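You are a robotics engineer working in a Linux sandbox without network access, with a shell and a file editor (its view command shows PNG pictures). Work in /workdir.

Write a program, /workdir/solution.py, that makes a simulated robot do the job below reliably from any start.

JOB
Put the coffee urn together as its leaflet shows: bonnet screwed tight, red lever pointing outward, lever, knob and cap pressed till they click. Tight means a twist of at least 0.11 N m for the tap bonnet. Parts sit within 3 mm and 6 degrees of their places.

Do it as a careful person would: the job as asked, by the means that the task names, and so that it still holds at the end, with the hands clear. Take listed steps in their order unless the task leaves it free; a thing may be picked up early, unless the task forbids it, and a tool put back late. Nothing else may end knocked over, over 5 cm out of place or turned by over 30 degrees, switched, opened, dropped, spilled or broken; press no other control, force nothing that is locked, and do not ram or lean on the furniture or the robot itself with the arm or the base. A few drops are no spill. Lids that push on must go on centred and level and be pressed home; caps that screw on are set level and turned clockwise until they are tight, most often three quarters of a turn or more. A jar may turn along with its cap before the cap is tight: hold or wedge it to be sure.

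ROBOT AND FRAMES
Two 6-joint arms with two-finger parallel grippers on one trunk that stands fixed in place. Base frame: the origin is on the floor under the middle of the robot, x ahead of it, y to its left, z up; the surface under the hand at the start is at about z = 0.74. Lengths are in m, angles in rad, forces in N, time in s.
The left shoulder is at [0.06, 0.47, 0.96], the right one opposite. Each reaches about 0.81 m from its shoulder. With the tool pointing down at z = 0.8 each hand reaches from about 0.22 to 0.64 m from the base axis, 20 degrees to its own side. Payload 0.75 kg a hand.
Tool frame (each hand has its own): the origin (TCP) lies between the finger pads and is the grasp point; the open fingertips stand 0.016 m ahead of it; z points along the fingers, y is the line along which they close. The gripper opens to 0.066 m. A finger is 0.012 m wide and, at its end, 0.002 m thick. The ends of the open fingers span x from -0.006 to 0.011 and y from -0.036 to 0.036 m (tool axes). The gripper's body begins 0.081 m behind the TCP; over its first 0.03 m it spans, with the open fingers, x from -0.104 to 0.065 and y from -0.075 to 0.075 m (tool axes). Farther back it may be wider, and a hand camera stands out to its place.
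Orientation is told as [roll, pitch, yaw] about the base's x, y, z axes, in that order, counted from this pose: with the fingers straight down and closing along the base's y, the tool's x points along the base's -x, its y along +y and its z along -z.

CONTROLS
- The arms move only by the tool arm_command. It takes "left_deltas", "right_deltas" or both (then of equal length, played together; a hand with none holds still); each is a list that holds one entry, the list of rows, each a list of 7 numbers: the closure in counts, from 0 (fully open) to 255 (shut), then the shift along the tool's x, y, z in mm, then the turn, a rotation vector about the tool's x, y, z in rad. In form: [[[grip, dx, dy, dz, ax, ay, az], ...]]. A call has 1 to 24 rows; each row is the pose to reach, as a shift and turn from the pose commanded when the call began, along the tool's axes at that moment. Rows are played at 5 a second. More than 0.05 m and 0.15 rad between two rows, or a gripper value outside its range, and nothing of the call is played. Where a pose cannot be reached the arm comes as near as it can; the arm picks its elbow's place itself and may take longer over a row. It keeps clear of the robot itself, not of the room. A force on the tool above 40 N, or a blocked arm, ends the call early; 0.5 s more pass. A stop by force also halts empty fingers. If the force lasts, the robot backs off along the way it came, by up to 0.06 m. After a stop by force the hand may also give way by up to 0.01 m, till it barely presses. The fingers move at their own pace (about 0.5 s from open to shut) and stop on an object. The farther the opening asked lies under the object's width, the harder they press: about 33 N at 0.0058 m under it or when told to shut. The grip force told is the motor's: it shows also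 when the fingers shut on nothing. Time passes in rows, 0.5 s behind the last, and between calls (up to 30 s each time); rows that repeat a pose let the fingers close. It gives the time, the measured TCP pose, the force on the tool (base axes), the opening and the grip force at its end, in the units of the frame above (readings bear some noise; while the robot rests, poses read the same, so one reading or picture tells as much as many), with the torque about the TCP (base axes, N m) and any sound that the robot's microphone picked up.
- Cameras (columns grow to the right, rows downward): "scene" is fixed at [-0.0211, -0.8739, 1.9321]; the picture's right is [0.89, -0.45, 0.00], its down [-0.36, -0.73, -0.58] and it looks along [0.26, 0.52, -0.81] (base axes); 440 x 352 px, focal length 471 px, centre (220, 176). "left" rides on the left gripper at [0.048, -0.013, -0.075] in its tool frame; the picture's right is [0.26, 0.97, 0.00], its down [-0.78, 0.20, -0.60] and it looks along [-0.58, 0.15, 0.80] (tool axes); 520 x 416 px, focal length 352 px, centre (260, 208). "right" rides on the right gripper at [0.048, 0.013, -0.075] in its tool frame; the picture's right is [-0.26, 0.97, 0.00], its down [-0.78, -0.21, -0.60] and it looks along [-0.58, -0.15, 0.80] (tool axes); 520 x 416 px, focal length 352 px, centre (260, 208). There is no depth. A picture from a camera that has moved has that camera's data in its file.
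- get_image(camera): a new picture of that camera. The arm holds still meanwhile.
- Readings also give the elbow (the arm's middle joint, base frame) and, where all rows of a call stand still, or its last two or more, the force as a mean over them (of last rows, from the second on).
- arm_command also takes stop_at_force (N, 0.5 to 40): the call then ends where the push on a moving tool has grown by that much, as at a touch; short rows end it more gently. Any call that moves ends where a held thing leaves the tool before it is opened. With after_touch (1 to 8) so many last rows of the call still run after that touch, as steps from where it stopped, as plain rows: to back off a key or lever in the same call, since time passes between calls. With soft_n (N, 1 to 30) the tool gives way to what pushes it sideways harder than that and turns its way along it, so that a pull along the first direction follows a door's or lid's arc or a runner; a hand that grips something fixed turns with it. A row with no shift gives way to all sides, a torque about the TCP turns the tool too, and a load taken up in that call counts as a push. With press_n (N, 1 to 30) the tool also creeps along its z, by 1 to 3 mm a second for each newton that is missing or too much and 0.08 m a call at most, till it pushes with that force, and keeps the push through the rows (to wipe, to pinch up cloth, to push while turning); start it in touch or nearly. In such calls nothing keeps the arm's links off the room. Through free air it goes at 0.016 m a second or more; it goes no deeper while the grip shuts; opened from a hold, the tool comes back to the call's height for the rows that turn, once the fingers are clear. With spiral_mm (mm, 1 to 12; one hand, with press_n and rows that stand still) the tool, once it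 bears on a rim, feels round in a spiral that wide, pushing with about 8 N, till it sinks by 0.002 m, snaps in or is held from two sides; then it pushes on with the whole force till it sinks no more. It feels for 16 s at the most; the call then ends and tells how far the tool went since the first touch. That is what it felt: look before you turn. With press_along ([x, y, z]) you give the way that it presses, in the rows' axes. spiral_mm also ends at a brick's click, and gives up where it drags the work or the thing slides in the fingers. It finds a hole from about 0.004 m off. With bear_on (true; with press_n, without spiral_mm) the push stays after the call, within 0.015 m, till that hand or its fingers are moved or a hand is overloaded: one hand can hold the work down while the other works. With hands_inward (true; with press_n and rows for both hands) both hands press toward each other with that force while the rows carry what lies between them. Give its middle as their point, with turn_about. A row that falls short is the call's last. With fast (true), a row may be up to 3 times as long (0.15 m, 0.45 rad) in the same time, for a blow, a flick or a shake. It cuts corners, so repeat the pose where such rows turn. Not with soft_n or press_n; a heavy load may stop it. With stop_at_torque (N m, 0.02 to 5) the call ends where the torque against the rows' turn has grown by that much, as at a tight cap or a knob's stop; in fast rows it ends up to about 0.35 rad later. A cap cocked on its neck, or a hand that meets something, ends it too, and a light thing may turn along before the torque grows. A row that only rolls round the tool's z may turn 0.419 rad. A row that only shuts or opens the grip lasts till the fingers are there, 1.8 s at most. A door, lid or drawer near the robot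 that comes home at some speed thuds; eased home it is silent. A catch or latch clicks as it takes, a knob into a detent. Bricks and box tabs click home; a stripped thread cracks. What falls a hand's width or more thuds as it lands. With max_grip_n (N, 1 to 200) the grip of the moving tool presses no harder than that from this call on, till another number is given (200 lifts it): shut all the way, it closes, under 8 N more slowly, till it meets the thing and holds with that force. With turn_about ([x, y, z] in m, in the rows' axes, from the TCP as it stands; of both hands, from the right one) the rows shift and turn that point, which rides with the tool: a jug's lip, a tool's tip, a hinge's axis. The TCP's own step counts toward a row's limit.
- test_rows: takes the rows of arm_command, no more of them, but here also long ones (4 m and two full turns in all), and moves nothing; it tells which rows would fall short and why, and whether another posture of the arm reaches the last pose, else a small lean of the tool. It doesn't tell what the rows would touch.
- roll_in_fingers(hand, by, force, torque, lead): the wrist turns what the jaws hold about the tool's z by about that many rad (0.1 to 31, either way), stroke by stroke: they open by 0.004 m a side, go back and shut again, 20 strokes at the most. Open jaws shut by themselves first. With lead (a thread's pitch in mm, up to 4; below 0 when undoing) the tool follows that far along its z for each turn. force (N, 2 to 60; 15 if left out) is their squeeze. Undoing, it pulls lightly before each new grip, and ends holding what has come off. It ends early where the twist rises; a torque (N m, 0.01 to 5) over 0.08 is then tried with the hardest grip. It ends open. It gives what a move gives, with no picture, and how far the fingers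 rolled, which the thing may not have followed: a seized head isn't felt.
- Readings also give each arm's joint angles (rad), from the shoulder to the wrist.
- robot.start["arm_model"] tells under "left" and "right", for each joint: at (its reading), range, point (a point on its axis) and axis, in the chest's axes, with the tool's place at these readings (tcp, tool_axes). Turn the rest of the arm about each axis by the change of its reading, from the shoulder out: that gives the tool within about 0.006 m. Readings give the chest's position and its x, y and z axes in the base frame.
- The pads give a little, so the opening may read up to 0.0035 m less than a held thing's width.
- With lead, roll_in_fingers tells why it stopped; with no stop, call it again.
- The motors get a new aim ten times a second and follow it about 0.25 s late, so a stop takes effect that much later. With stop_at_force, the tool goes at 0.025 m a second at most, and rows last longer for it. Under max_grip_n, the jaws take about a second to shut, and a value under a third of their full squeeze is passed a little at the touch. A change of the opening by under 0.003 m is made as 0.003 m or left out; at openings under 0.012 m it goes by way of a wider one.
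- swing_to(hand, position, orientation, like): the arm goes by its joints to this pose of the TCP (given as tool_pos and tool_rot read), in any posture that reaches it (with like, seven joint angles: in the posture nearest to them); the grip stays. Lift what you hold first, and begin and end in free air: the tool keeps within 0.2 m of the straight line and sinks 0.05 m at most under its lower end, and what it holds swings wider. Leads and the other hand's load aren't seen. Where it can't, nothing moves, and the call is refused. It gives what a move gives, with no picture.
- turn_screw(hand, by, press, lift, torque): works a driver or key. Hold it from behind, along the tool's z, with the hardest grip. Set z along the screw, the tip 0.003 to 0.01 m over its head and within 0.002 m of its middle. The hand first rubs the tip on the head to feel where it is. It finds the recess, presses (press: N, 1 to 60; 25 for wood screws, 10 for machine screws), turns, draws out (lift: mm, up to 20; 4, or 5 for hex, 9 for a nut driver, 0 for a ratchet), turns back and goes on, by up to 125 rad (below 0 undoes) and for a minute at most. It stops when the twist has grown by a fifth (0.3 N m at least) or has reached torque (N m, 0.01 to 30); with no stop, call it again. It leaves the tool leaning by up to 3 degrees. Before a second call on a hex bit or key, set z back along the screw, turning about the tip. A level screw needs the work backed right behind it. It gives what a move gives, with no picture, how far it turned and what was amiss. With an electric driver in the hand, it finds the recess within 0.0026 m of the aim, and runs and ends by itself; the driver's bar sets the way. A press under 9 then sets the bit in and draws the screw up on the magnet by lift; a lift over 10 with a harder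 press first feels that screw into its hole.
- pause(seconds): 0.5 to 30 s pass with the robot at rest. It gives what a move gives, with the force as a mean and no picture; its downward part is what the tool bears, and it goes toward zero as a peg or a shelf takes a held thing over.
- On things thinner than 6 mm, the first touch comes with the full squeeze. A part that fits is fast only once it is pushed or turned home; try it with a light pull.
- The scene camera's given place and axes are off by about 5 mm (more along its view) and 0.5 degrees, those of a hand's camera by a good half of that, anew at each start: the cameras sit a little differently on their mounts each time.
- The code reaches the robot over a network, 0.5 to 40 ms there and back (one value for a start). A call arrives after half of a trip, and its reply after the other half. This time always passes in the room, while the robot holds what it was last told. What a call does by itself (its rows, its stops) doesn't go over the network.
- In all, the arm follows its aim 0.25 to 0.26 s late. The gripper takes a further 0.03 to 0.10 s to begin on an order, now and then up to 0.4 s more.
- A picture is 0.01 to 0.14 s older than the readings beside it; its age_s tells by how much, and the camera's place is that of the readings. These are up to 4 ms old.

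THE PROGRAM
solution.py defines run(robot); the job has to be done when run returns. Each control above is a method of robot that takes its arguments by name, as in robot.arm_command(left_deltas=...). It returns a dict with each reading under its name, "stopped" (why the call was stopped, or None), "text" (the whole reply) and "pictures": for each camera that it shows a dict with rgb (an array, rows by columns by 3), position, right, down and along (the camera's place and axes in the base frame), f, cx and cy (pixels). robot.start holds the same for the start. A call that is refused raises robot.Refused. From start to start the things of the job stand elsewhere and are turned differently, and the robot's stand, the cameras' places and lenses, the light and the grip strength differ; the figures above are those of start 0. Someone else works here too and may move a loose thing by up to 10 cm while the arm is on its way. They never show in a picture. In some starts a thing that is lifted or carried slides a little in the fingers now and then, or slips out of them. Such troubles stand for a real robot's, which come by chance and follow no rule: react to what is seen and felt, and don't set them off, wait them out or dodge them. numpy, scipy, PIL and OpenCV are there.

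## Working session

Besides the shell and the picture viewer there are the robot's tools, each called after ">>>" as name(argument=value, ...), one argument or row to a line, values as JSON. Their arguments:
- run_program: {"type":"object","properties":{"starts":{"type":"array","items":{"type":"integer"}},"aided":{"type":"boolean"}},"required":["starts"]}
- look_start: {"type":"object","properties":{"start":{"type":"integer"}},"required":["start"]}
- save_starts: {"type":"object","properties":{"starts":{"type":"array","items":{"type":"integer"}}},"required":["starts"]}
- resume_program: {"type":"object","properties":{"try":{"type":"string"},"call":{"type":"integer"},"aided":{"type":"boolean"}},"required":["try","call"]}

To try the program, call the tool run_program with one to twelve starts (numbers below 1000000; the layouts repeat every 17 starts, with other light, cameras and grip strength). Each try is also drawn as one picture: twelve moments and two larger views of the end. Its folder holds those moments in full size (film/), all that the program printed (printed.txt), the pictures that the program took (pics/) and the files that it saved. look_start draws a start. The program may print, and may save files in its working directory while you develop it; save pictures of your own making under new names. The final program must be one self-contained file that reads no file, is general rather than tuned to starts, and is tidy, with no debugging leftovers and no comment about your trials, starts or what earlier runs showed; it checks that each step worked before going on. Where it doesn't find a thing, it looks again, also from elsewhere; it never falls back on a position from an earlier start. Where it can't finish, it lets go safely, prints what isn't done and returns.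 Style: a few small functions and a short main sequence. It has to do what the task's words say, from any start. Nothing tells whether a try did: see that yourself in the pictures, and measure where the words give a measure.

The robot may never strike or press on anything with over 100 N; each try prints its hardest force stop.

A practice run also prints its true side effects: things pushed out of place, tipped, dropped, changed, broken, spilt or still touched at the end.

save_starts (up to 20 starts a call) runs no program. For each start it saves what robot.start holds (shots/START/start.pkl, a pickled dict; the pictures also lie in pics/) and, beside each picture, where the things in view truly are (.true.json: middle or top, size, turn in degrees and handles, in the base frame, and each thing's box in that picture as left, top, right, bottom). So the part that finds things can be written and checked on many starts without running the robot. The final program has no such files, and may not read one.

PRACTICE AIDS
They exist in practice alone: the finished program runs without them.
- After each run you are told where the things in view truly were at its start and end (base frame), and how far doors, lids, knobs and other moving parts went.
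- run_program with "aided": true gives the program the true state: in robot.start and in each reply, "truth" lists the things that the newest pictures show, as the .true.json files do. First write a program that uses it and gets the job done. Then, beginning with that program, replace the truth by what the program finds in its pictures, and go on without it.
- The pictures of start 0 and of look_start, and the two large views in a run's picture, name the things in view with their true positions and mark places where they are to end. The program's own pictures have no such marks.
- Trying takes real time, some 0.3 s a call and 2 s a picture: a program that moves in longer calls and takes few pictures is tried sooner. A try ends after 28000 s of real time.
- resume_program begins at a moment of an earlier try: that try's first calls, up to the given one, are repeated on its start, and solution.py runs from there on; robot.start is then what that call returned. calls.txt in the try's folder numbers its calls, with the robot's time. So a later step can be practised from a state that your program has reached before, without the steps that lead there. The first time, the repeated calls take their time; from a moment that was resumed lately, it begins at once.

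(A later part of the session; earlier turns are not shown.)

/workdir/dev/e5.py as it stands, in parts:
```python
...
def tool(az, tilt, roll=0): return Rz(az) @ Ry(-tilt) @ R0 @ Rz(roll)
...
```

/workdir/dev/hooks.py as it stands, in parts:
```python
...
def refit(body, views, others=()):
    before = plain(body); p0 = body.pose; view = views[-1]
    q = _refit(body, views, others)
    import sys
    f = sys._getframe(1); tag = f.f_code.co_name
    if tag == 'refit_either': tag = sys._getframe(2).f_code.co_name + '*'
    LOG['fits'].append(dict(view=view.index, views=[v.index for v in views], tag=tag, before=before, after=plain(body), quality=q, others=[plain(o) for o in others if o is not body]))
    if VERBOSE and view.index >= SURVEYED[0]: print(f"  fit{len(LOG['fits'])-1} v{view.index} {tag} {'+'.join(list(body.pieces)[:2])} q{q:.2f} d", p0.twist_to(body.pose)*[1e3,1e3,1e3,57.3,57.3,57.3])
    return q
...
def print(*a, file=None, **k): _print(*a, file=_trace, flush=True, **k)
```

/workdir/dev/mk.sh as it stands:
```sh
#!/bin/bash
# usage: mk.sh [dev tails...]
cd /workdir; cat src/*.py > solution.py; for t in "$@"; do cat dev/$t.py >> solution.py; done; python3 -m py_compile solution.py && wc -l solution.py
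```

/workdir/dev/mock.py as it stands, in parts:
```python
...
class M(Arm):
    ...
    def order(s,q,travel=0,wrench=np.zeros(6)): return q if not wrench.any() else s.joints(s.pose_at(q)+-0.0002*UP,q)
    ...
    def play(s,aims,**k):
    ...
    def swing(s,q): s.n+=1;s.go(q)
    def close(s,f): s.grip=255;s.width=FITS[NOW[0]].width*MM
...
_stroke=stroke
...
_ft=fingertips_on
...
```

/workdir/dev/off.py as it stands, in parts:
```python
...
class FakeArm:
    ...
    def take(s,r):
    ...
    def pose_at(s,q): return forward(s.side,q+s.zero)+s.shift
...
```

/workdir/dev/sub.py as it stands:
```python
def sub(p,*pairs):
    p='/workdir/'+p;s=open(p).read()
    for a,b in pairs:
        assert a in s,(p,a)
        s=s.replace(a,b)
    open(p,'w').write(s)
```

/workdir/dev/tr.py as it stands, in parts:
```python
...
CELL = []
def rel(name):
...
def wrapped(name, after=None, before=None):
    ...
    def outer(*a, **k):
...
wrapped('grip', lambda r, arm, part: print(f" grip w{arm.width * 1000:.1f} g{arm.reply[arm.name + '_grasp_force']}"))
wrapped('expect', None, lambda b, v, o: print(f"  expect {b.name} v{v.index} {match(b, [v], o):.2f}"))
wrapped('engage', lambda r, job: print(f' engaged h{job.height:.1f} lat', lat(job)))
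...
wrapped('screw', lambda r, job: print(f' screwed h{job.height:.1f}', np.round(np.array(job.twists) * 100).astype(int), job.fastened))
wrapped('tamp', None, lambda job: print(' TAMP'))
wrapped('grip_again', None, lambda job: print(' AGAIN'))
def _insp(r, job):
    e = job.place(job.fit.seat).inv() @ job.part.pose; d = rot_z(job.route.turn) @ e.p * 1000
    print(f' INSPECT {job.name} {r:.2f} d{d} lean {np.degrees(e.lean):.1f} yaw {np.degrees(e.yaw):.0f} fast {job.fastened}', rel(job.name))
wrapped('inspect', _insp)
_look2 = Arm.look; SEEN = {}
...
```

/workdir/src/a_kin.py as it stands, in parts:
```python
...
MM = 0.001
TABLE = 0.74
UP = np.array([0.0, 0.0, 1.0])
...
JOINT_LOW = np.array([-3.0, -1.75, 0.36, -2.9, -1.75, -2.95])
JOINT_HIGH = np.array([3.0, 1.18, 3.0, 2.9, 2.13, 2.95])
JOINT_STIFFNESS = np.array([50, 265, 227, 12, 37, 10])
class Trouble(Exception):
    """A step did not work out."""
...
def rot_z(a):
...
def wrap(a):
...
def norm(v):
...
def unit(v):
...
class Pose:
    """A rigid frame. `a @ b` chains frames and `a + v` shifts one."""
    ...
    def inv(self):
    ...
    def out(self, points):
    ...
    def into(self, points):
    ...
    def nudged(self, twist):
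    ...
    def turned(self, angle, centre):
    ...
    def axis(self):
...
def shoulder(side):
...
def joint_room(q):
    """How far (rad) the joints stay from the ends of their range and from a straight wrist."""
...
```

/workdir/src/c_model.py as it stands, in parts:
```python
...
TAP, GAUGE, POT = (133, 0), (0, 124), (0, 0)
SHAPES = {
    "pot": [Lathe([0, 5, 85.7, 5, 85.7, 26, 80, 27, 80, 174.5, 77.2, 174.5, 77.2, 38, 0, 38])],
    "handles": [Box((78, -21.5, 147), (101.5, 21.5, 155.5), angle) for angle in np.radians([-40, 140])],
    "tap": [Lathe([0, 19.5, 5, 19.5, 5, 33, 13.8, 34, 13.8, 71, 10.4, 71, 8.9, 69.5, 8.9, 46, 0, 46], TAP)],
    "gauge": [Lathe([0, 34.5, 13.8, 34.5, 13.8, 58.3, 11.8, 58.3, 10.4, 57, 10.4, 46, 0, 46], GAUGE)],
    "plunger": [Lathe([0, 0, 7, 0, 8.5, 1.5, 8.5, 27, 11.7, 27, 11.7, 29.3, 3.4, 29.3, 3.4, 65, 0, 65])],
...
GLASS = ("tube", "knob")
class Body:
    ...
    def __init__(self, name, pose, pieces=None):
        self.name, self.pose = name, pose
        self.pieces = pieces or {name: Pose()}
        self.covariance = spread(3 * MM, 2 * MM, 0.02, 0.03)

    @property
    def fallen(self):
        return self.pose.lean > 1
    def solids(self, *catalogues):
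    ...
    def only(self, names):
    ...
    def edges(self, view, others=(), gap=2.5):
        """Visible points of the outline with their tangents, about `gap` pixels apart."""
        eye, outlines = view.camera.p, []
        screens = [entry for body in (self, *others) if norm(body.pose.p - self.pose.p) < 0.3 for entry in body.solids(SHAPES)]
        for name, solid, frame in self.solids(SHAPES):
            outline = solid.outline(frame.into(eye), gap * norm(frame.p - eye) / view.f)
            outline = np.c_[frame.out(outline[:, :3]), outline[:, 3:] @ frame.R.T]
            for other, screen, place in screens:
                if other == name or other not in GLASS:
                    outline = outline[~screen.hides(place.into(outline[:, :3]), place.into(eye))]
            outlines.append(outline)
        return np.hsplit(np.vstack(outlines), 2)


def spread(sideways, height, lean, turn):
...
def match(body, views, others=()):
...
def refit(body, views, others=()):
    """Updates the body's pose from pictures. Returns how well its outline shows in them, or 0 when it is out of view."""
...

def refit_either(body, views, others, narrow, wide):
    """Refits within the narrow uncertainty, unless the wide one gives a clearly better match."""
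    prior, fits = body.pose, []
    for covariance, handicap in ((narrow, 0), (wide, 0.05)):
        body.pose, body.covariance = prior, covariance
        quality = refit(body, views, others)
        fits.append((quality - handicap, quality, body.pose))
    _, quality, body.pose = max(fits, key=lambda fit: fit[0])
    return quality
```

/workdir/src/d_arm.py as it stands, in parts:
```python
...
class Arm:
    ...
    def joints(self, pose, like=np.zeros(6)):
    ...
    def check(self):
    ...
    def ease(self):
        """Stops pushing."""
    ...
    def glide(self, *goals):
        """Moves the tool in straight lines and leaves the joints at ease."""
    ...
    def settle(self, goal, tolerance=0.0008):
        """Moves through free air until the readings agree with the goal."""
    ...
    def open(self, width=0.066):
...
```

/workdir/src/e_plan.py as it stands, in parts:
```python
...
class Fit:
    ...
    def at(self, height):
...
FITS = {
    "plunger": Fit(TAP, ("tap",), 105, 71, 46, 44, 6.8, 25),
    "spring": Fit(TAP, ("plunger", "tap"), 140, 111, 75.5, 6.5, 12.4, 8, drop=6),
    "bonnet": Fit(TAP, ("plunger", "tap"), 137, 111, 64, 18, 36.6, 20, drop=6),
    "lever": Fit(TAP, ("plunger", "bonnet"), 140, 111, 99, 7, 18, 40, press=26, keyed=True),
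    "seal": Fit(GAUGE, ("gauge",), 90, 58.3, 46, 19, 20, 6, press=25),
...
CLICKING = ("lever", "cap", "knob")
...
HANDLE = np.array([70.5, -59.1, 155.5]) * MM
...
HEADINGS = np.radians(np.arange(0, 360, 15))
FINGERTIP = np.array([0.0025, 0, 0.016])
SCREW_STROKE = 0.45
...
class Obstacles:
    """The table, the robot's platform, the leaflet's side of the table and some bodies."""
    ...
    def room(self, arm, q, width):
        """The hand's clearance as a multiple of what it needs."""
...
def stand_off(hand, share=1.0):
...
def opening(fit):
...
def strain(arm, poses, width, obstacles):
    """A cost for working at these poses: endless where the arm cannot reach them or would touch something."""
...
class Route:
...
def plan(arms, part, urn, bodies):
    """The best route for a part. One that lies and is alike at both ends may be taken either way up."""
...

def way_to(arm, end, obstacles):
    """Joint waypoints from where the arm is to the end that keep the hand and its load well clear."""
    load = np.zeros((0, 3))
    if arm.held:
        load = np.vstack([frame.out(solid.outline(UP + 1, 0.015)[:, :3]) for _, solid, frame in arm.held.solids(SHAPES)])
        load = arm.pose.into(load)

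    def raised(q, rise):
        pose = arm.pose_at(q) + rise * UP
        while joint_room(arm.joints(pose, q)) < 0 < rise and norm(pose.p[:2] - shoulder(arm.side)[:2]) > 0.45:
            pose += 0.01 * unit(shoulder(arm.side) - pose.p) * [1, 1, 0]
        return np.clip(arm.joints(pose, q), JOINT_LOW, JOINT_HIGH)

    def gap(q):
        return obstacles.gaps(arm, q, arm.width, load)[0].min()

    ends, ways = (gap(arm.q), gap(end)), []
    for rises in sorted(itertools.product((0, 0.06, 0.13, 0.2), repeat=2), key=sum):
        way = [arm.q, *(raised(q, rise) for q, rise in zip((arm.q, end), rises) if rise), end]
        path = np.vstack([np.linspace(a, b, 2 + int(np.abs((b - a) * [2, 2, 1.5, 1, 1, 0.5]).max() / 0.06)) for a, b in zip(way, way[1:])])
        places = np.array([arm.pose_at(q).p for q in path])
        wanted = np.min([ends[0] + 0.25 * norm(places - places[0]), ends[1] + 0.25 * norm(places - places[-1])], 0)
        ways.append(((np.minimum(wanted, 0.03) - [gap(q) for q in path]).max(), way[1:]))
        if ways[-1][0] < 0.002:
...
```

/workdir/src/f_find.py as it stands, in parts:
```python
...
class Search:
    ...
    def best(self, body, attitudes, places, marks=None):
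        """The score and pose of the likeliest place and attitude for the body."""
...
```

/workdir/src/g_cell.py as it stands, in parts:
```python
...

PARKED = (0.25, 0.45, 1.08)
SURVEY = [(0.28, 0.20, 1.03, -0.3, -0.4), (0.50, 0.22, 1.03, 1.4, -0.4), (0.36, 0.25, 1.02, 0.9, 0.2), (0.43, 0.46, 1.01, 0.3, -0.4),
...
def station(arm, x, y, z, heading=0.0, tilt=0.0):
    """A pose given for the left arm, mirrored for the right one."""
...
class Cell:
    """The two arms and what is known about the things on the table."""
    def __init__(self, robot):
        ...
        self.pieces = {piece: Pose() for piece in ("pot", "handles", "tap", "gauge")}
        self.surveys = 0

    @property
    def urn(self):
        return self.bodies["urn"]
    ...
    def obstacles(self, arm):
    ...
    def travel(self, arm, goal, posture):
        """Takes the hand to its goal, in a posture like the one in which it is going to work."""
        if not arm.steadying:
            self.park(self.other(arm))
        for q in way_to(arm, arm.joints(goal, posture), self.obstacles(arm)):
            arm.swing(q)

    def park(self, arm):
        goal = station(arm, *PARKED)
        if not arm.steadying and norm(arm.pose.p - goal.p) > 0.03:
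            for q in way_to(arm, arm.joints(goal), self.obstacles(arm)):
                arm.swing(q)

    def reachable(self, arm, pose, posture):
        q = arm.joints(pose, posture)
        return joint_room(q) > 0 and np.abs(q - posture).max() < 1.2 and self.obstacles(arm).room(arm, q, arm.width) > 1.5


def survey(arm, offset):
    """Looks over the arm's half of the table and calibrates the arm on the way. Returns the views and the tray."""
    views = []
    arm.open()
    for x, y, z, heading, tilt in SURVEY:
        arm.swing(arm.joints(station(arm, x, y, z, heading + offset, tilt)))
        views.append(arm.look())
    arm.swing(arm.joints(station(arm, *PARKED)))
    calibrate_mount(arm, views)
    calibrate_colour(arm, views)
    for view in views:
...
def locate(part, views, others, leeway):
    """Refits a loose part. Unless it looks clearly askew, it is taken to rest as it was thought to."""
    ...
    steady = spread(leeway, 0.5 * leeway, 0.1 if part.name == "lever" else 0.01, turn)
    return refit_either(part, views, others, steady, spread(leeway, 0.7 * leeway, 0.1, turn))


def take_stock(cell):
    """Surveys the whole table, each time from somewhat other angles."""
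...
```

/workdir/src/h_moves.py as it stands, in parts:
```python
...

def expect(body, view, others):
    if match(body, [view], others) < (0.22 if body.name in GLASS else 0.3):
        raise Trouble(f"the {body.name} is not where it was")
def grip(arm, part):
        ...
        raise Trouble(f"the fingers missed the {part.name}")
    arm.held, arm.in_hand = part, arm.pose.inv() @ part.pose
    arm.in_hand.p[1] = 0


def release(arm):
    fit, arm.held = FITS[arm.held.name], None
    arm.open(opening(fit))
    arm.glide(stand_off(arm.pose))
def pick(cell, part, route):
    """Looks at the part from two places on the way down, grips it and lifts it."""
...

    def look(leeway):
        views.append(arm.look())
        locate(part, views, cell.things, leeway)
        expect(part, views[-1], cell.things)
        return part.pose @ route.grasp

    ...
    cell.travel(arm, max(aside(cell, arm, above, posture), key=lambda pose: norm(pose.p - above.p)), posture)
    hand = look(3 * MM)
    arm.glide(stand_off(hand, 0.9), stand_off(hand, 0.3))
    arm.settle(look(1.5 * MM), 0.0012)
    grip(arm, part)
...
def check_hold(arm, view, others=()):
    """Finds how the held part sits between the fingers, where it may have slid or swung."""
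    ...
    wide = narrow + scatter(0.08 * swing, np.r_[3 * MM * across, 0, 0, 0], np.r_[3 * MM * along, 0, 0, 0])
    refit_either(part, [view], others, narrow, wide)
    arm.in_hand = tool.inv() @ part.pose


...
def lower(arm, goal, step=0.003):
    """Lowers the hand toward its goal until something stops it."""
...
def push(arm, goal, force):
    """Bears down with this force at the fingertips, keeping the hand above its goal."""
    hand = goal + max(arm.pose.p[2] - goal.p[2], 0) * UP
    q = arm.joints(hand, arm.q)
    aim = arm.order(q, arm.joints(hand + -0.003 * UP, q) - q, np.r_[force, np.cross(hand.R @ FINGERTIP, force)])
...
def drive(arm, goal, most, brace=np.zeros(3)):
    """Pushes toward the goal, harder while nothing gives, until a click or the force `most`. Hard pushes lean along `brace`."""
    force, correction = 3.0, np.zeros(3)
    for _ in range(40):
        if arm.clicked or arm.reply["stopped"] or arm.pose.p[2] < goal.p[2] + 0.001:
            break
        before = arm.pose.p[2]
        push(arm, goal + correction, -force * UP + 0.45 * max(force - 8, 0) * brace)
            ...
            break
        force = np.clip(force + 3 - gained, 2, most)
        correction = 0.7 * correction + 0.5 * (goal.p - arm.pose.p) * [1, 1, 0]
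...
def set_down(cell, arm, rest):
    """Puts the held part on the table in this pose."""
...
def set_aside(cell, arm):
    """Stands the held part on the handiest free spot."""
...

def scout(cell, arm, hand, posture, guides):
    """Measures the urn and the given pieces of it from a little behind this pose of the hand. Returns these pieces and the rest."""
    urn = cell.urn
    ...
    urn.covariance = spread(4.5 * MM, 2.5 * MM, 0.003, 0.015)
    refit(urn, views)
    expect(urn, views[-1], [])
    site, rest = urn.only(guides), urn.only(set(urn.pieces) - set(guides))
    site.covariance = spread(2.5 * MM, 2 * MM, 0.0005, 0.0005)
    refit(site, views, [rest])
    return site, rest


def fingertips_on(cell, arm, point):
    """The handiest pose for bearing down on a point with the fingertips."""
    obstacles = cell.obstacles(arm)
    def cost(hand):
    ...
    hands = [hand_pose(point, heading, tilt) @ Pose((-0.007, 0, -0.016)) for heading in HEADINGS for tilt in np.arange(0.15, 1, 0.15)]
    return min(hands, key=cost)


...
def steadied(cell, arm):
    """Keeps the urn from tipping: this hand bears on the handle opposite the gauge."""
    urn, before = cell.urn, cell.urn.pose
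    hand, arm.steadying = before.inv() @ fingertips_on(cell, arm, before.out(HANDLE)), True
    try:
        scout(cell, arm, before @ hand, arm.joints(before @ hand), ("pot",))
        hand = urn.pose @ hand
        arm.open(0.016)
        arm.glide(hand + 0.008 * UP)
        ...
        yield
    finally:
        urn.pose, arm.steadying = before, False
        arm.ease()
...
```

```bash
cd /workdir/dev && python3 - <<'E'
from sub import sub
sub('src/c_model.py',
('''        self.covariance = spread(3 * MM, 2 * MM, 0.02, 0.03)

''','''        self.covariance = spread(3 * MM, 2 * MM, 0.02, 0.03)
        self.pinch = np.zeros(3)  # the direction in which it is squashed; its square is the share lost

'''),
('''        return np.hsplit(np.vstack(outlines), 2)
''','''        (points, tangents), pinch = np.hsplit(np.vstack(outlines), 2), self.pose.R @ self.pinch
        return points - np.outer((points - self.pose.p) @ pinch, pinch), tangents
'''),
('''def refit_either(body, views, others, narrow, wide):
    """Refits within the narrow uncertainty, unless the wide one gives a clearly better match."""
    prior, fits = body.pose, []
    for covariance, handicap in ((narrow, 0), (wide, 0.05)):
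        body.pose, body.covariance = prior, covariance
        quality = refit(body, views, others)
        fits.append((quality - handicap, quality, body.pose))
    _, quality, body.pose = max(fits, key=lambda fit: fit[0])
    return quality
''','''def refit_among(body, views, others, guesses):
    """Refits from guesses (pose, uncertainty, handicap) until one is convincing, and keeps the best."""
    fits = []
    for body.pose, body.covariance, handicap in guesses:
        fits.append((refit(body, views, others) - handicap, body.pose))
        score, body.pose = max(fits, key=lambda fit: fit[0])
        if len(fits) > 1 and score > 0.55:
            break
'''))
sub('src/e_plan.py',
('''def way_to(arm, end, obstacles):''','''def raised(arm, q, rise):
    """The joint angles that hold the hand higher up and, where that is out of reach, nearer to the shoulder."""
    pose = arm.pose_at(q) + rise * UP
    while joint_room(arm.joints(pose, q)) < 0 and norm(pose.p[:2] - shoulder(arm.side)[:2]) > 0.45:
        pose += 0.01 * unit(shoulder(arm.side) - pose.p) * [1, 1, 0]
    return np.clip(arm.joints(pose, q), JOINT_LOW, JOINT_HIGH)


def way_to(arm, end, obstacles):'''),
('''    def raised(q, rise):
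        pose = arm.pose_at(q) + rise * UP
        while joint_room(arm.joints(pose, q)) < 0 < rise and norm(pose.p[:2] - shoulder(arm.side)[:2]) > 0.45:
            pose += 0.01 * unit(shoulder(arm.side) - pose.p) * [1, 1, 0]
        return np.clip(arm.joints(pose, q), JOINT_LOW, JOINT_HIGH)

''',''),
('(raised(q, rise) for q','(raised(arm, q, rise) for q'))
sub('src/g_cell.py',
('PARKED = (0.25, 0.45, 1.08)','PARKED = (0.27, 0.42, 1.08, -0.8, 0.5)'),
('''        self.surveys = 0

''','''        self.surveys = 0
        self.job = None  # the part that has come to the urn but has not passed its check yet

'''),
('''        """Takes the hand to its goal, in a posture like the one in which it is going to work."""
        if not arm.steadying:
            self.park(self.other(arm))
        for q in way_to(arm, arm.joints(goal, posture), self.obstacles(arm)):
            arm.swing(q)

    def park(self, arm):
        goal = station(arm, *PARKED)
        if not arm.steadying and norm(arm.pose.p - goal.p) > 0.03:
            for q in way_to(arm, arm.joints(goal), self.obstacles(arm)):
                arm.swing(q)
''','''        """Takes the hand to its goal, in a posture like the one in which it is going to work."""
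        other, end = self.other(arm), arm.joints(goal, posture)
        if not (arm.steadying or other.steadying):
            self.park(other)
            if norm((goal.p - self.urn.pose.p)[:2]) < 0.22 < norm((arm.pose.p - self.urn.pose.p)[:2]):
                self.go(arm, raised(arm, end, np.clip(1.02 - goal.p[2], 0.02, 0.1)))
                self.watch(other)
        self.go(arm, end)

    def go(self, arm, end):
        for q in way_to(arm, end, self.obstacles(arm)):
            arm.swing(q)

    def park(self, arm):
        goal = station(arm, *PARKED)
        if norm(arm.pose.p - goal.p) > 0.03:
            self.go(arm, arm.joints(goal))

    def watch(self, arm):
        """Makes sure, with the parked hand's camera, that the urn still stands in its place."""
        arm.open()
        urn = self.urn.only(self.pieces)
        guesses = [(urn.pose, spread(sideways, 4 * MM, 0.01, 0.05), handicap) for sideways, handicap in ((6 * MM, 0), (40 * MM, 0.1))]
        refit_among(urn, [arm.look()], [], guesses)
        if norm(urn.pose.p - self.urn.pose.p) > 0.028:
            raise Trouble("the urn has been moved")
'''),
('''    return refit_either(part, views, others, steady, spread(leeway, 0.7 * leeway, 0.1, turn))''',
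'''    refit_among(part, views, others, [(part.pose, steady, 0), (part.pose, spread(leeway, 0.7 * leeway, 0.1, turn), 0.05)])'''))
sub('src/h_moves.py',
('''def expect(body, view, others):
    if match(body, [view], others) < (0.22 if body.name in GLASS else 0.3):''','''def expect(body, views, others, least=0.28):
    if match(body, views, others) < least * (0.8 if body.name in GLASS else 1):'''),
('''    arm.held, arm.in_hand = part, arm.pose.inv() @ part.pose
    arm.in_hand.p[1] = 0
''','''    arm.held, arm.in_hand, arm.clicked = part, arm.pose.inv() @ part.pose, False
    arm.in_hand.p[1] = 0
'''),
('''    def look(leeway):
        views.append(arm.look())
        locate(part, views, cell.things, leeway)
        expect(part, views[-1], cell.things)
''','''    def look(leeway, least):
        views.append(arm.look())
        locate(part, views, cell.things, leeway)
        expect(part, views[-1:], cell.things, least)
'''),
('look(3 * MM)','look(3 * MM, 0.28)'),('look(1.5 * MM)','look(1.5 * MM, 0.19)'),
('''    refit_either(part, [view], others, narrow, wide)
    arm.in_hand = tool.inv() @ part.pose
''','''    if part.name == "seal":
        part.pinch = closing @ part.pose.R * np.sqrt(max(0, 0.95 - arm.width / (FITS["seal"].width * MM)))
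    refit_among(part, [view], others, [(part.pose, narrow, 0), (part.pose, wide, 0.05)])
    arm.in_hand, part.pinch = tool.inv() @ part.pose, np.zeros(3)
'''),
('''    hand = goal + max(arm.pose.p[2] - goal.p[2], 0) * UP
    q = arm.joints(hand, arm.q)''','''    hand = goal + max(arm.pose.p[2] - goal.p[2] - 0.0015, 0) * UP
    q = arm.joints(hand, arm.q)'''),
('''    force, correction = 3.0, np.zeros(3)
    for _ in range(40):
        if arm.clicked or arm.reply["stopped"] or arm.pose.p[2] < goal.p[2] + 0.001:
            break
''','''    force, correction = 2.0, np.zeros(3)
    for _ in range(40):
        if arm.clicked or arm.reply["stopped"] or arm.pose.p[2] < goal.p[2] + 0.001 or norm((arm.pose.p - goal.p)[:2]) > 0.007:
            break
'''),
('force = np.clip(force + 3 - gained, 2, most)','force = np.clip(force + max(3 - 1.5 * gained, -3), 0, most)'),
('''    """Measures the urn and the given pieces of it from a little behind this pose of the hand. Returns these pieces and the rest."""''',
'''    """Measures the urn and some of its pieces from a little behind this pose of the hand. Returns these pieces, the rest and the views."""'''),
('''    refit(urn, views)
    expect(urn, views[-1], [])
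''','''    refit(urn, views, parts)
    expect(urn, views, parts)
'''),
('def scout(cell, arm, hand, posture, guides):','def scout(cell, arm, hand, posture, guides, parts=()):'),
('''    refit(site, views, [rest])
    return site, rest
''','''    refit(site, views, [rest, *parts])
    return site, rest, views
'''),
('''    """The handiest pose for bearing down on a point with the fingertips."""''','''    """The handiest pose for bearing down on a point with the fingertips, if there is one."""'''),
('''    return min(hands, key=cost)
''','''    hand = min(hands, key=cost)
    return hand if cost(hand) < np.inf else None
'''),
('''    """Keeps the urn from tipping: this hand bears on the handle opposite the gauge."""
    urn, before = cell.urn, cell.urn.pose
    hand, arm.steadying = before.inv() @ fingertips_on(cell, arm, before.out(HANDLE)), True
    try:
        scout(cell, arm, before @ hand, arm.joints(before @ hand), ("pot",))
        hand = urn.pose @ hand
''','''    """Keeps the urn from tipping: this hand bears on the handle opposite the gauge. Gives the force that the gauge can then take."""
    urn, before = cell.urn, cell.urn.pose
    hand = fingertips_on(cell, arm, before.out(HANDLE))
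    if hand is None:
        yield 19
        return
    arm.steadying = True
    try:
        scout(cell, arm, hand, arm.joints(hand), ("pot",))
        hand = urn.pose @ before.inv() @ hand
'''),
('''        yield
    finally:''','''        yield 30
    finally:'''))
E
cat > /workdir/src/i_steps.py <<'E'


# ------------------------------------------------------------------- steps

class Job:
    """A part on its way to its place, which is measured by the arm that takes it there."""

    def __init__(self, cell, part, route):
        self.cell, self.part, self.route = cell, part, route
        self.name, self.arm, self.fit = part.name, route.arm, FITS[part.name]
        self.fastened, self.twists = False, []
        self.site = self.rest = self.posture = None

    def measure(self, part_is_there):
        """Looks at the part's place from both sides. Returns the views."""
        fit, self.site = self.fit, self.cell.urn
        self.posture = self.arm.joints(self.place(fit.seat + fit.drop) @ self.route.grasp)
        top = max(frame.p[2] + solid.top for _, solid, frame in self.site.only(fit.guides).solids(SHAPES))
        height, parts = (top - TABLE) / MM - fit.hold, []
        if part_is_there:
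            self.part.pose = self.place(fit.seat)
            height, parts = max(height, fit.seat), [self.part]
        self.site, self.rest, views = scout(self.cell, self.arm, self.place(height) @ self.route.grasp, self.posture, fit.guides, parts)
        return views

    def place(self, height):
        return self.site.pose @ self.fit.at(height) @ Pose(R=rot_z(self.route.turn))

    def hand(self, height):
        return self.place(height) @ self.arm.in_hand.inv()

    @property
    def height(self):
        return self.site.pose.into(self.part.pose.p)[2] / MM

    @property
    def deepest(self):
        return self.hand(self.fit.seat + self.fit.drop - 4)

    @property
    def brace(self):
        """A push on the tap leans toward the pot, so that the urn stays on its feet."""
        return -self.site.pose.R[:, 0] * (self.fit.site == TAP)

    def glance(self, view):
        self.site.covariance = spread(1.2 * MM, 0.8 * MM, 0.0005, 0.0005)
        refit(self.site, [view], [self.rest, self.part])


def bring(job):
    """Carries the part over its place and makes sure that the hand can go on from there."""
    arm, others = job.arm, [job.site, job.rest]
    job.cell.travel(arm, job.hand(job.fit.arrive), job.posture)
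    check_hold(arm, arm.look(), others)
    q = arm.joints(job.hand(job.fit.seat + job.fit.drop), arm.q)
    if joint_room(q) < -0.05 or Obstacles(others).room(arm, q, arm.width) < 0.3:
        raise Trouble(f"the {job.name} has shifted in the fingers")


def engage(job):
    """Lowers the part into its place. Where it catches, the hand looks again, then tries around that place."""
    arm, fit = job.arm, job.fit
    for attempt in range(8):
        arm.settle(job.hand(fit.entry + 6))
        if attempt < 2:
            view = arm.look()
            check_hold(arm, view, [job.site, job.rest])
            if fit.site != POT or job.name == "knob":
                job.glance(view)
            measured = job.site.pose
        else:
            job.site.pose = measured + 0.0022 * rot_z(attempt * np.pi / 3)[:, 0]
        arm.settle(job.hand(fit.entry + 3))
        lower(arm, job.deepest)
        if job.height < fit.entry + (3 if job.name == "seal" else -3):
            return
    raise Trouble(f"the {job.name} does not go in")


def stroke(job, hand, start, end, press):
    """Turns the hand about the part's axis. Returns the twist against it, from the motors' torque and the wrist's lag."""
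    arm, q, aims = job.arm, job.arm.q, []
    for angle in np.linspace(start, end, 9)[1:]:
        before, q = q, arm.joints(hand.turned(angle, job.place(0).p), q)
        aims.append(arm.order(q, q - before, np.r_[-press * UP, 0, 0, 0]))
    arm.play(aims + aims[-1:] * 3)
    arm.check()
    lag = wrap(arm.pose.yaw - hand.yaw - end)
    return (arm.reply[f"{arm.name}_wrist_torque"][2] + JOINT_STIFFNESS[5] * lag) / 2


def follow(job, height):
    """Looks how far the bonnet has come down and where the urn has crept meanwhile. Returns its height."""
    part, urn = job.part, job.cell.urn
    part.pose, part.covariance = job.place(height), spread(2 * MM, MM, 0.003, 0.003)
    views, others = [job.arm.look()], [job.site, job.rest]
    refit(part, views, others)
    expect(part, views, others)
    creep = (part.pose.p - job.place(job.height).p) * [1, 1, 0]
    sideways = creep @ urn.pose.R[:, 1]
    for body in (job.site, job.rest, urn):
        body.pose = body.pose.turned(0.7 * sideways / (TAP[0] * MM), job.place(0).p) + creep
    return job.height


def screw(job):
    """Turns the bonnet clockwise, stroke by stroke, until it is down and twice running its twist is well over what was asked."""
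    arm, fit, start, height = job.arm, job.fit, 0.0, job.height
    for _ in range(36):
        hand = job.place(height) @ job.route.grasp
        job.twists.append(stroke(job, hand, start, -SCREW_STROKE, 5))
        arm.ease()
        job.fastened = len(job.twists) > 4 and height < fit.seat + 2.5 and min(job.twists[-2:]) > np.median(job.twists[:12]) + 0.11
        if job.fastened:
            return
        arm.held, start = None, SCREW_STROKE
        arm.open(opening(fit))
        stroke(job, hand, -SCREW_STROKE, start, 0)
        height = max(fit.seat, (height + follow(job, height)) / 2)
        arm.settle((job.place(height) @ job.route.grasp).turned(start, job.place(0).p), 0.0012)
        grip(arm, job.part)


def push_home(job):
    arm, cell = job.arm, job.cell
    if job.name == "seal":
        with steadied(cell, cell.other(arm)) as most:
            arm.close(30)
            drive(arm, job.deepest, min(most, job.fit.press))
    elif not job.fastened:
        drive(arm, job.deepest, job.fit.press, job.brace)
    job.fastened |= arm.clicked
    if arm.width > 0.003 and (job.fit.site == GAUGE or job.fit.keyed):
        arm.settle(job.hand(job.height), 0.0012)


def secure(job):
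    """Brings an engaged part home and lets go of it."""
    try:
        (screw if job.name == "bonnet" else push_home)(job)
    finally:
        release(job.arm, job.fit)


def tamp(job):
    """Presses on the part's top with the fingertips until it clicks."""
    arm, cell = job.arm, job.cell
    hand = fingertips_on(cell, arm, job.part.pose.out(UP * SHAPES[job.name][0].top))
    if hand is None:
        raise Trouble(f"the {job.name} cannot be pressed")
    cell.travel(arm, stand_off(hand), arm.joints(hand))
    before = job.site.pose.p
    job.glance(arm.look())
    hand, arm.clicked = hand + (job.site.pose.p - before), False
    arm.open(0.004)
    arm.settle(hand + 0.005 * UP)
    with steadied(cell, cell.other(arm)) if job.fit.site == GAUGE else contextlib.nullcontext(30) as most:
        lower(arm, hand + -0.008 * UP)
        drive(arm, hand + -0.008 * UP, most, job.brace)
        job.fastened = arm.clicked
        arm.glide(arm.pose + 0.01 * UP, stand_off(hand))


def inspect(job):
    """Measures the part where it was left. Returns its largest error as a share of what the leaflet allows."""
    part, fit = job.part, job.fit
    job.cell.bodies[job.name] = part
    views = job.measure(part_is_there=True)
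    seat, askew = job.place(fit.seat), spread(1.5 * MM, 3 * MM, 0.06, 0.15)
    leans = [np.r_[0, 0, 0, lean * rot_z(heading)[:, 0]] for lean in (0.2, 0.45) for heading in HEADINGS[::4]]
    guesses = [(seat, spread(0.5 * MM, 1.5 * MM, 0.01, 0.08), 0)]
    guesses += [(job.place(height), askew, 0.05) for height in np.arange(fit.seat + 3, fit.entry + 4, 8)]
    guesses += [(job.place(fit.entry - 4).nudged(lean), askew, 0.1) for lean in leans]
    refit_among(part, views, [job.site, job.rest], guesses)
    job.cell.job = None
    expect(part, views, [job.site, job.rest])
    job.cell.job, error = job, seat.inv() @ part.pose
    return max(norm(error.p) / 0.003, max(error.lean, abs(error.yaw) * fit.keyed) / np.radians(6))


def grip_again(job):
    """Takes hold of a part that does not sit right, and sets it in anew unless it is stuck in its place."""
    arm, part, width = job.arm, job.part, opening(job.fit)
    hand = part.pose @ job.route.grasp
    if strain(arm, [hand], width, job.cell.obstacles(arm)) == np.inf:
        hand = Pose(hand.out(FINGERTIP), (job.place(0) @ job.route.grasp).R) @ Pose(-FINGERTIP)
    stuck = job.fastened or job.name in ("seal", "bonnet") and job.height < job.fit.entry - 1 and part.pose.lean < 0.12
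    arm.open(width)
    job.cell.travel(arm, stand_off(hand), job.posture)
    arm.settle(hand, 0.0012)
    grip(arm, part)
    if not stuck:
        engage(job)


def fetch(cell, name):
    """Takes a loose part to its place, by way of a spot on the table where it needs another grip."""
    if name not in cell.bodies:
        raise Trouble(f"the {name} was not found")
    part = cell.bodies[name]
    for _ in range(4):
        route = plan(cell.arms, part, cell.urn, cell.things)
        if not route.spot:
            break
        pick(cell, part, route)
        set_down(cell, route.arm, route.spot @ Pose(R=rot_z(route.turn)))
    else:
        raise Trouble(f"the {name} cannot be brought into a good grip")
    job = Job(cell, part, route)
    job.measure(part_is_there=False)
    pick(cell, part, route)
    bring(job)
    cell.job = job
    engage(job)


def fit_part(cell, name):
    if not cell.job:
        fetch(cell, name)
        secure(cell.job)
    job = cell.job
    for allowed in (0.85, 1, 1, 1):
        error, loose = inspect(job), name in (*CLICKING, "bonnet") and not job.fastened
        if error < allowed and not loose:
            cell.pieces[name], cell.job = job.fit.at(job.fit.seat), None
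            del cell.bodies[name]
            return
        if loose and name in CLICKING and error < 1.7:
            tamp(job)
        else:
            grip_again(job)
            secure(job)
    raise Trouble(f"the {name} does not sit right")
E
cat > /workdir/src/j_main.py <<'E'


# -------------------------------------------------------------------- main

def clear_hands(cell):
    """Puts down what is still held and takes both arms out of the way."""
    for arm in cell.arms:
        arm.ease()
        if arm.held:
            job, cell.job = cell.job, None
            if job:
                arm.glide(job.hand(job.fit.arrive))
            set_aside(cell, arm)
        elif arm.pose.p[2] < TABLE + 0.25:
            arm.glide(stand_off(arm.pose))
    for arm in cell.arms:
        cell.park(arm)


def let_go(arm):
    """The last resort for a part that cannot be put aside: the hand lowers it where it is."""
    with contextlib.suppress(Trouble, arm.robot.Refused):
        lower(arm, arm.pose + (TABLE - arm.held.pose.p[2]) * UP)
    if arm.held:
        release(arm, FITS[arm.held.name])


def run(robot):
    cell, todo, troubles = Cell(robot), list(FITS), 0
    stocked = False
    while todo and troubles < 6:
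        try:
            if not stocked:
                clear_hands(cell)
                take_stock(cell)
                stocked = True
            fit_part(cell, todo[0])
            todo.pop(0)
            troubles = 0
        except (Trouble, robot.Refused) as trouble:
            print(f"{todo[0]}: {trouble}")
            stocked, troubles = False, troubles + 1
    try:
        clear_hands(cell)
    except (Trouble, robot.Refused) as trouble:
        print(trouble)
        for arm in cell.arms:
            if arm.held:
                let_go(arm)
    print(f"Not done: {', '.join(todo)}." if todo else "The urn is assembled.")
E
python3 - <<'E'
from sub import sub
sub('src/h_moves.py',('''def release(arm):
    fit, arm.held = FITS[arm.held.name], None
''','''def release(arm, fit):
    arm.held = None
'''),('''    release(arm)

''','''    release(arm, FITS[arm.held.name])

'''))
sub('dev/hooks.py',("if tag == 'refit_either': tag","if tag == 'refit_among': tag"))
sub('dev/tr.py',('''lambda b, v, o: print(f"  expect {b.name} v{v.index} {match(b, [v], o):.2f}"))''','''lambda b, v, o, least=0: print(f"  expect {b.name} v{v[-1].index} {match(b, v, o):.2f}"))'''),
("wrapped('tamp',","wrapped('follow', lambda r, job, h: print(f'  follow h{r:.1f} at', job.place(0).p[:2] * 1000, rel('bonnet')[:40]))\nwrapped('tamp',"))
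E
cat mock.py
```

```text
from off import *
load('abcdefghij')
def found(s):
    cell=Cell.__new__(Cell);cell.pieces={p:Pose() for p in("pot","handles","tap","gauge")}
    cell.bodies={n:Body(n,Pose(*v),cell.pieces if n=='urn' else None) for n,v in pickle.load(open(f'/tmp/found{s}.pkl','rb')).items()}
    return cell,0,0
class V: pass
class M(Arm):
    def __init__(s,name):
        s.name=name;s.side=1 if name=='left' else -1;s.zero=np.zeros(6);s.shift=np.zeros(3);s.held=s.in_hand=None;s.trim=np.zeros(6);s.clicked=s.steadying=False;s.grip=0;s.width=.066
        s.q=s.aim=s.joints(station(s,*PARKED));s.reply={'stopped':None,name+'_wrist_torque':[0,0,0]};s.n=0
    def order(s,q,travel=0,wrench=np.zeros(6)): return q if not wrench.any() else s.joints(s.pose_at(q)+-0.0002*UP,q)
    def go(s,q):
        if joint_room(q)<-.1: OUT.append(f'JR{joint_room(q):.2f}@{sys._getframe(3).f_code.co_name}')
        if np.abs(q-s.q).max()>.5 and sys._getframe(1).f_code.co_name=='play': OUT.append(f'JUMP@{sys._getframe(3).f_code.co_name}')
        s.q=s.aim=q
        if s.held: s.held.pose=s.pose@s.in_hand
    def play(s,aims,**k):
        s.n+=1
        for a in aims: s.go(a)
        if s.grip<255: s.width=.066*(1-s.grip/255)
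        g=Obstacles([b for b in CELL.things if b is not s.held and b.name!=NOW[0]]).gaps(s,s.q,s.width)[0].min()
        if g<0 and sys._getframe(2).f_code.co_name not in ('steadied','lower','push','drive') and sys._getframe(1).f_code.co_name!='push': OUT.append(f'HIT{g*1e3:.0f}@{sys._getframe(2).f_code.co_name}')
    def swing(s,q): s.n+=1;s.go(q)
    def close(s,f): s.grip=255;s.width=FITS[NOW[0]].width*MM
    def look(s): LOOKS[0]+=1;return V()
def refit(*a): return .5
def match(*a): return .5
_stroke=stroke
def stroke(job,a,b,p): return _stroke(job,a,b,p)*0+.3*(len(job.twists)>5)
_tamp=tamp
def tamp(job): _tamp(job);job.fastened=True
def lower(arm,goal): arm.glide(goal+.004*UP)
def drive(arm,goal,most,brace=0): push(arm,goal,-most*UP);arm.ease()
_way=way_to
def way_to(arm,goal,o):
    w=_way(arm,goal,o);WAYS.append(len(w));return w
_plan=plan
def plan(*a):
    r=_plan(*a);OUT.append(f"{NOW[0][:3]}:{r.arm.name[0]}{np.degrees(np.arctan2(-r.grasp.R[2,0],-r.grasp.R[2,2])):.0f}"+'*'*bool(r.spot)+(f'({r.cost:.1f})' if r.cost>3 else ''));return r
_ft=fingertips_on
def fingertips_on(cell,arm,p):
    h=_ft(cell,arm,p);OUT.append(f"[{arm.name[0]}{180-np.degrees(h.lean):.0f} e{arm.joints(h)[2]:.1f}]");return h
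for s in map(int,sys.argv[1:]):
    CELL,_,_=found(s);CELL.arms=[M('right'),M('left')];OUT=[];NOW=[0];LOOKS=[0];WAYS=[];t0=time.time()
    for n in FITS:
        NOW[0]=n
        try: fit_part(CELL,n)
        except Trouble as e:
            OUT.append(f'!!{e}');CELL.bodies.pop(n);CELL.pieces[n]=FITS[n].at(FITS[n].seat)
            for a in CELL.arms: a.held=None;a.q=a.joints(station(a,*PARKED))
    clear_hands(CELL)
    print(s%17,' '.join(o for i,o in enumerate(OUT) if o!=OUT[i-1]),LOOKS,[a.n for a in CELL.arms],f'{time.time()-t0:.0f}s',flush=True)
```

```bash
cd /workdir/dev && python3 - <<'E'
from sub import sub
sub('src/i_steps.py',
('''def inspect(job):
    """Measures the part where it was left. Returns its largest error as a share of what the leaflet allows."""
''','''def find_on_urn(job):
    """Measures the part where it was left, be it home, high or askew. Returns whether it is there at all."""
'''),
('''    job.cell.job = None
    expect(part, views, [job.site, job.rest])
    job.cell.job, error = job, seat.inv() @ part.pose
    return max(norm(error.p) / 0.003, max(error.lean, abs(error.yaw) * fit.keyed) / np.radians(6))
''','''    return seen(part, views, [job.site, job.rest])
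'''),
('''    def glance(self, view):''','''    @property
    def error(self):
        """The part's largest error as a share of what the leaflet allows."""
        error = self.place(self.fit.seat).inv() @ self.part.pose
        return max(norm(error.p) / 0.003, max(error.lean, abs(error.yaw) * self.fit.keyed) / np.radians(6))

    def glance(self, view):'''),
('''def fetch(cell, name):
    """Takes a loose part to its place, by way of a spot on the table where it needs another grip."""
    if name not in cell.bodies:
        raise Trouble(f"the {name} was not found")
    part = cell.bodies[name]
''','''def fetch(cell, part):
    """Takes a loose part to its place, by way of a spot on the table where it needs another grip."""
    cell.bodies[part.name] = part
'''),
('''f"the {name} cannot be brought''','''f"the {part.name} cannot be brought'''),
('''    if not cell.job:
        fetch(cell, name)
        secure(cell.job)
    job = cell.job
    for allowed in (0.85, 1, 1, 1):
        error, loose = inspect(job), name in (*CLICKING, "bonnet") and not job.fastened
        if error < allowed and not loose:
''','''    part = cell.bodies.get(name)
    if not (cell.job and find_on_urn(cell.job)):
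        if part is None:
            raise Trouble(f"the {name} was not found")
        fetch(cell, part)
        secure(cell.job)
    job = cell.job
    for allowed in (0.85, 1, 1, 1):
        if not find_on_urn(job):
            raise Trouble(f"the {name} is not on the urn")
        loose = name in (*CLICKING, "bonnet") and not job.fastened
        if job.error < allowed and not loose:
'''),
('CLICKING and error < 1.7','CLICKING and job.error < 1.7'))
sub('src/h_moves.py',('''def expect(body, views, others, least=0.28):
    if match(body, views, others) < least * (0.8 if body.name in GLASS else 1):
''','''def seen(body, views, others, least=0.28):
    return match(body, views, others) > least * (0.8 if body.name == "knob" else 1)


def expect(body, views, others, least=0.28):
    if not seen(body, views, others, least):
'''))
sub('dev/tr.py',("""f' INSPECT {job.name} {r:.2f} d""","""f' INSPECT {job.name} {r} {job.error:.2f} d"""),("wrapped('inspect', _insp)","wrapped('find_on_urn', _insp)"),("wrapped('expect',","wrapped('seen',"))
sub('dev/mock.py',('def stroke(job,a,b,p): return _stroke(job,a,b,p)*0+.3*(len(job.twists)>5)','def stroke(job,h,a,b,p): return _stroke(job,h,a,b,p)*0+.3*(len(job.twists)>5)\ndef follow(job,h): return h-1'),
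("CELL.arms=[","CELL.job=None;CELL.arms=["),("OUT.append(f'!!{e}');","OUT.append(f'!!{e}');CELL.job=None;"),
('''h=_ft(cell,arm,p);OUT.append(f"[{arm.name[0]}{180-np.degrees(h.lean):.0f} e{arm.joints(h)[2]:.1f}]");return h''','''h=_ft(cell,arm,p);OUT.append(f"[{arm.name[0]}{180-np.degrees(h.lean):.0f} e{arm.joints(h)[2]:.1f}]" if h else '[none]');return h'''))
E
ls /tmp/found*.pkl | wc -l; (python3 mock.py 17 19 21 23 25 27 29 31 33 > /tmp/m1.txt 2>&1 &) ; python3 mock.py 18 20 22 24 26 28 30 32 > /tmp/m2.txt 2>&1; sleep 20; cat /tmp/m1.txt /tmp/m2.txt | cut -c1-330
```

```text
17
0 plu:r10 spr:r20 bon:r20 lev:r-0* lev:r10 [r17 e1.4] sea:r20 [l26 e1.2] tub:r10 cap:r-0 [r17 e1.4] [l26 e1.2] pum:r30 bas:r20 spr:l40 lid:l40 kno:l40 [l52 e1.1] [126] [274, 102] 24s
2 plu:r-50*(6.6) plu:r10 spr:r10 bon:r20 lev:r-0 [r17 e1.4] sea:r20 [l26 e1.6] tub:r-0 cap:r10 [r9 e1.4] [l26 e1.6] pum:r30 bas:r20 spr:l20 lid:l20 kno:l20 [l34 e1.2] [125] [271, 99] 27s
4 plu:r20 spr:r20 bon:r30 lev:r20 [r26 e1.1] sea:r30 [l26 e1.5] tub:r20 cap:r20 [r26 e1.1] [l26 e1.5] pum:r50 bas:r40 spr:l30 lid:l30 kno:l30 [l34 e1.0] [123] [251, 99] 16s
6 plu:r10 spr:r20 bon:r20 lev:r-0 [r9 e1.3] sea:r20 [l34 e1.2] tub:r-0 cap:r-20 [r9 e1.2] [l34 e1.2] pum:r30 bas:r20 spr:r40 lid:l50 kno:l50 [l52 e0.7] [123] [277, 78] 18s
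8 plu:r30 spr:r40 bon:r40 lev:r-0* lev:l10 [l9 e1.3] sea:r-75*(9.8) sea:r50*(3.3) sea:r20 [l26 e1.4] tub:r10 cap:r10 [r26 e1.3] [l26 e1.4] pum:r50 bas:r40 spr:l30 lid:l30 kno:l30 [l34 e1.0] [135] [267, 137] 60s
10 plu:r10 spr:r30 bon:r20 lev:r-10* lev:l-0 [l17 e1.4] sea:r20 [l26 e1.5] tub:r10 cap:r10 [r17 e1.1] [l26 e1.5] pum:r40 bas:r30 spr:l30 lid:l30 kno:l30 [l34 e1.0] [128] [233, 139] 23s
12 plu:r40 spr:r40 bon:r20* bon:l20 lev:r10* lev:l-0 [l9 e1.4] sea:r30 [l26 e1.6] tub:r40 cap:r40 [r43 e0.9] [l26 e1.6] pum:r20* pum:l30 bas:r10* bas:l20 spr:l20 lid:l20 kno:l20 [l34 e1.1] [139] [175, 241] 37s
1 plu:r10 spr:r20 bon:r20 lev:r10 [r17 e1.2] sea:r20 [l34 e1.2] tub:r10 cap:r10 [r17 e1.1] [l34 e1.2] pum:r40 bas:r30 spr:l50 lid:l50 kno:l50 [l52 e0.7] [123] [254, 99] 18s
3 plu:r10 spr:r10 bon:r20 lev:r20* lev:r-0 [r9 e1.5] sea:r30 [l34 e0.9] tub:r10 cap:r10 [r17 e1.1] [l34 e0.9] pum:r30 bas:r20 spr:l50 lid:l50 kno:l50 [l52 e0.6] [127] [270, 99] 22s
5 plu:r20 spr:r20 bon:r30 lev:r40 [r26 e1.1] sea:r30 [l26 e1.3] tub:r20 cap:r20 [r26 e1.0] [l26 e1.3] pum:r50 bas:r10*(3.3) bas:l40 spr:l40 lid:l40 kno:l-40 [l43 e1.0] [126] [248, 122] 23s
7 plu:r10 spr:r20 bon:r20 lev:r10 [r17 e1.1] sea:r40 [l26 e1.2] tub:r10 cap:r20 [r26 e1.2] [l26 e1.2] pum:r40 bas:r40 spr:l40 lid:l40 kno:l40 [l52 e1.0] [123] [252, 100] 18s
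9 plu:r20 spr:r20 bon:r30 lev:r10*(3.1) lev:l10 [l17 e1.3] sea:r30 [l26 e1.3] tub:r10 cap:r10 [r17 e1.2] [l26 e1.3] pum:r40 bas:r40 spr:l40 lid:l40 kno:l40 [l43 e1.0] [128] [243, 136] 22s
11 plu:r30 spr:r20 bon:r40 lev:r10* lev:l10 [l9 e1.3] sea:r20 [l26 e1.5] tub:r10 cap:r10 [r17 e1.1] [l26 e1.5] pum:r50 bas:r40 spr:l30 lid:l30 kno:l30 [l34 e1.0] [128] [247, 135] 24s
13 plu:r30 spr:r10* spr:l20 bon:r40 lev:r-0* lev:l10 [l17 e1.3] sea:r30 [l26 e1.4] tub:r30 cap:r30 [r43 e1.1] [l26 e1.4] pum:r20* pum:l40 bas:r10* bas:l30 spr:l30 lid:l30 kno:l40 [l43 e1.1] [140] [218, 206] 37s
15 plu:r30 spr:r30 bon:r40 lev:r40 [r34 e1.1] sea:r50*(3.2) sea:r20 [l26 e1.1] tub:r20 cap:r20 [r26 e1.1] [l26 e1.1] pum:r50 bas:r40(3.2) spr:l40 lid:l40 kno:l50 [l52 e1.0] [127] [273, 101] 36s
```

```bash
cd /workdir && cat /tmp/m1.txt | tail -2 | cut -c1-300; dev/mk.sh hooks tr && python3 -c "import ast;ast.parse(open('solution.py').read())"
```

```text
14 plu:r10 spr:r10 bon:r20 lev:r-0* lev:r10 [r17 e1.2] sea:r20 [l26 e1.1] tub:r10 cap:r10 [r17 e1.3] [l26 e1.1] pum:r40 bas:r30 spr:l40 lid:l50 kno:l50 [l52 e1.0] [126] [272, 99] 22s
16 plu:r10 spr:r10 bon:r20 lev:r-0 [r17 e1.3] sea:r20 [l34 e1.2] tub:r10 cap:r10 [r17 e1.1] [l34 e1.2] pum:r40 bas:r30 spr:l50 lid:l50 kno:l50 [l52 e0.8] [123] [254, 97] 18s
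1813 solution.py
```

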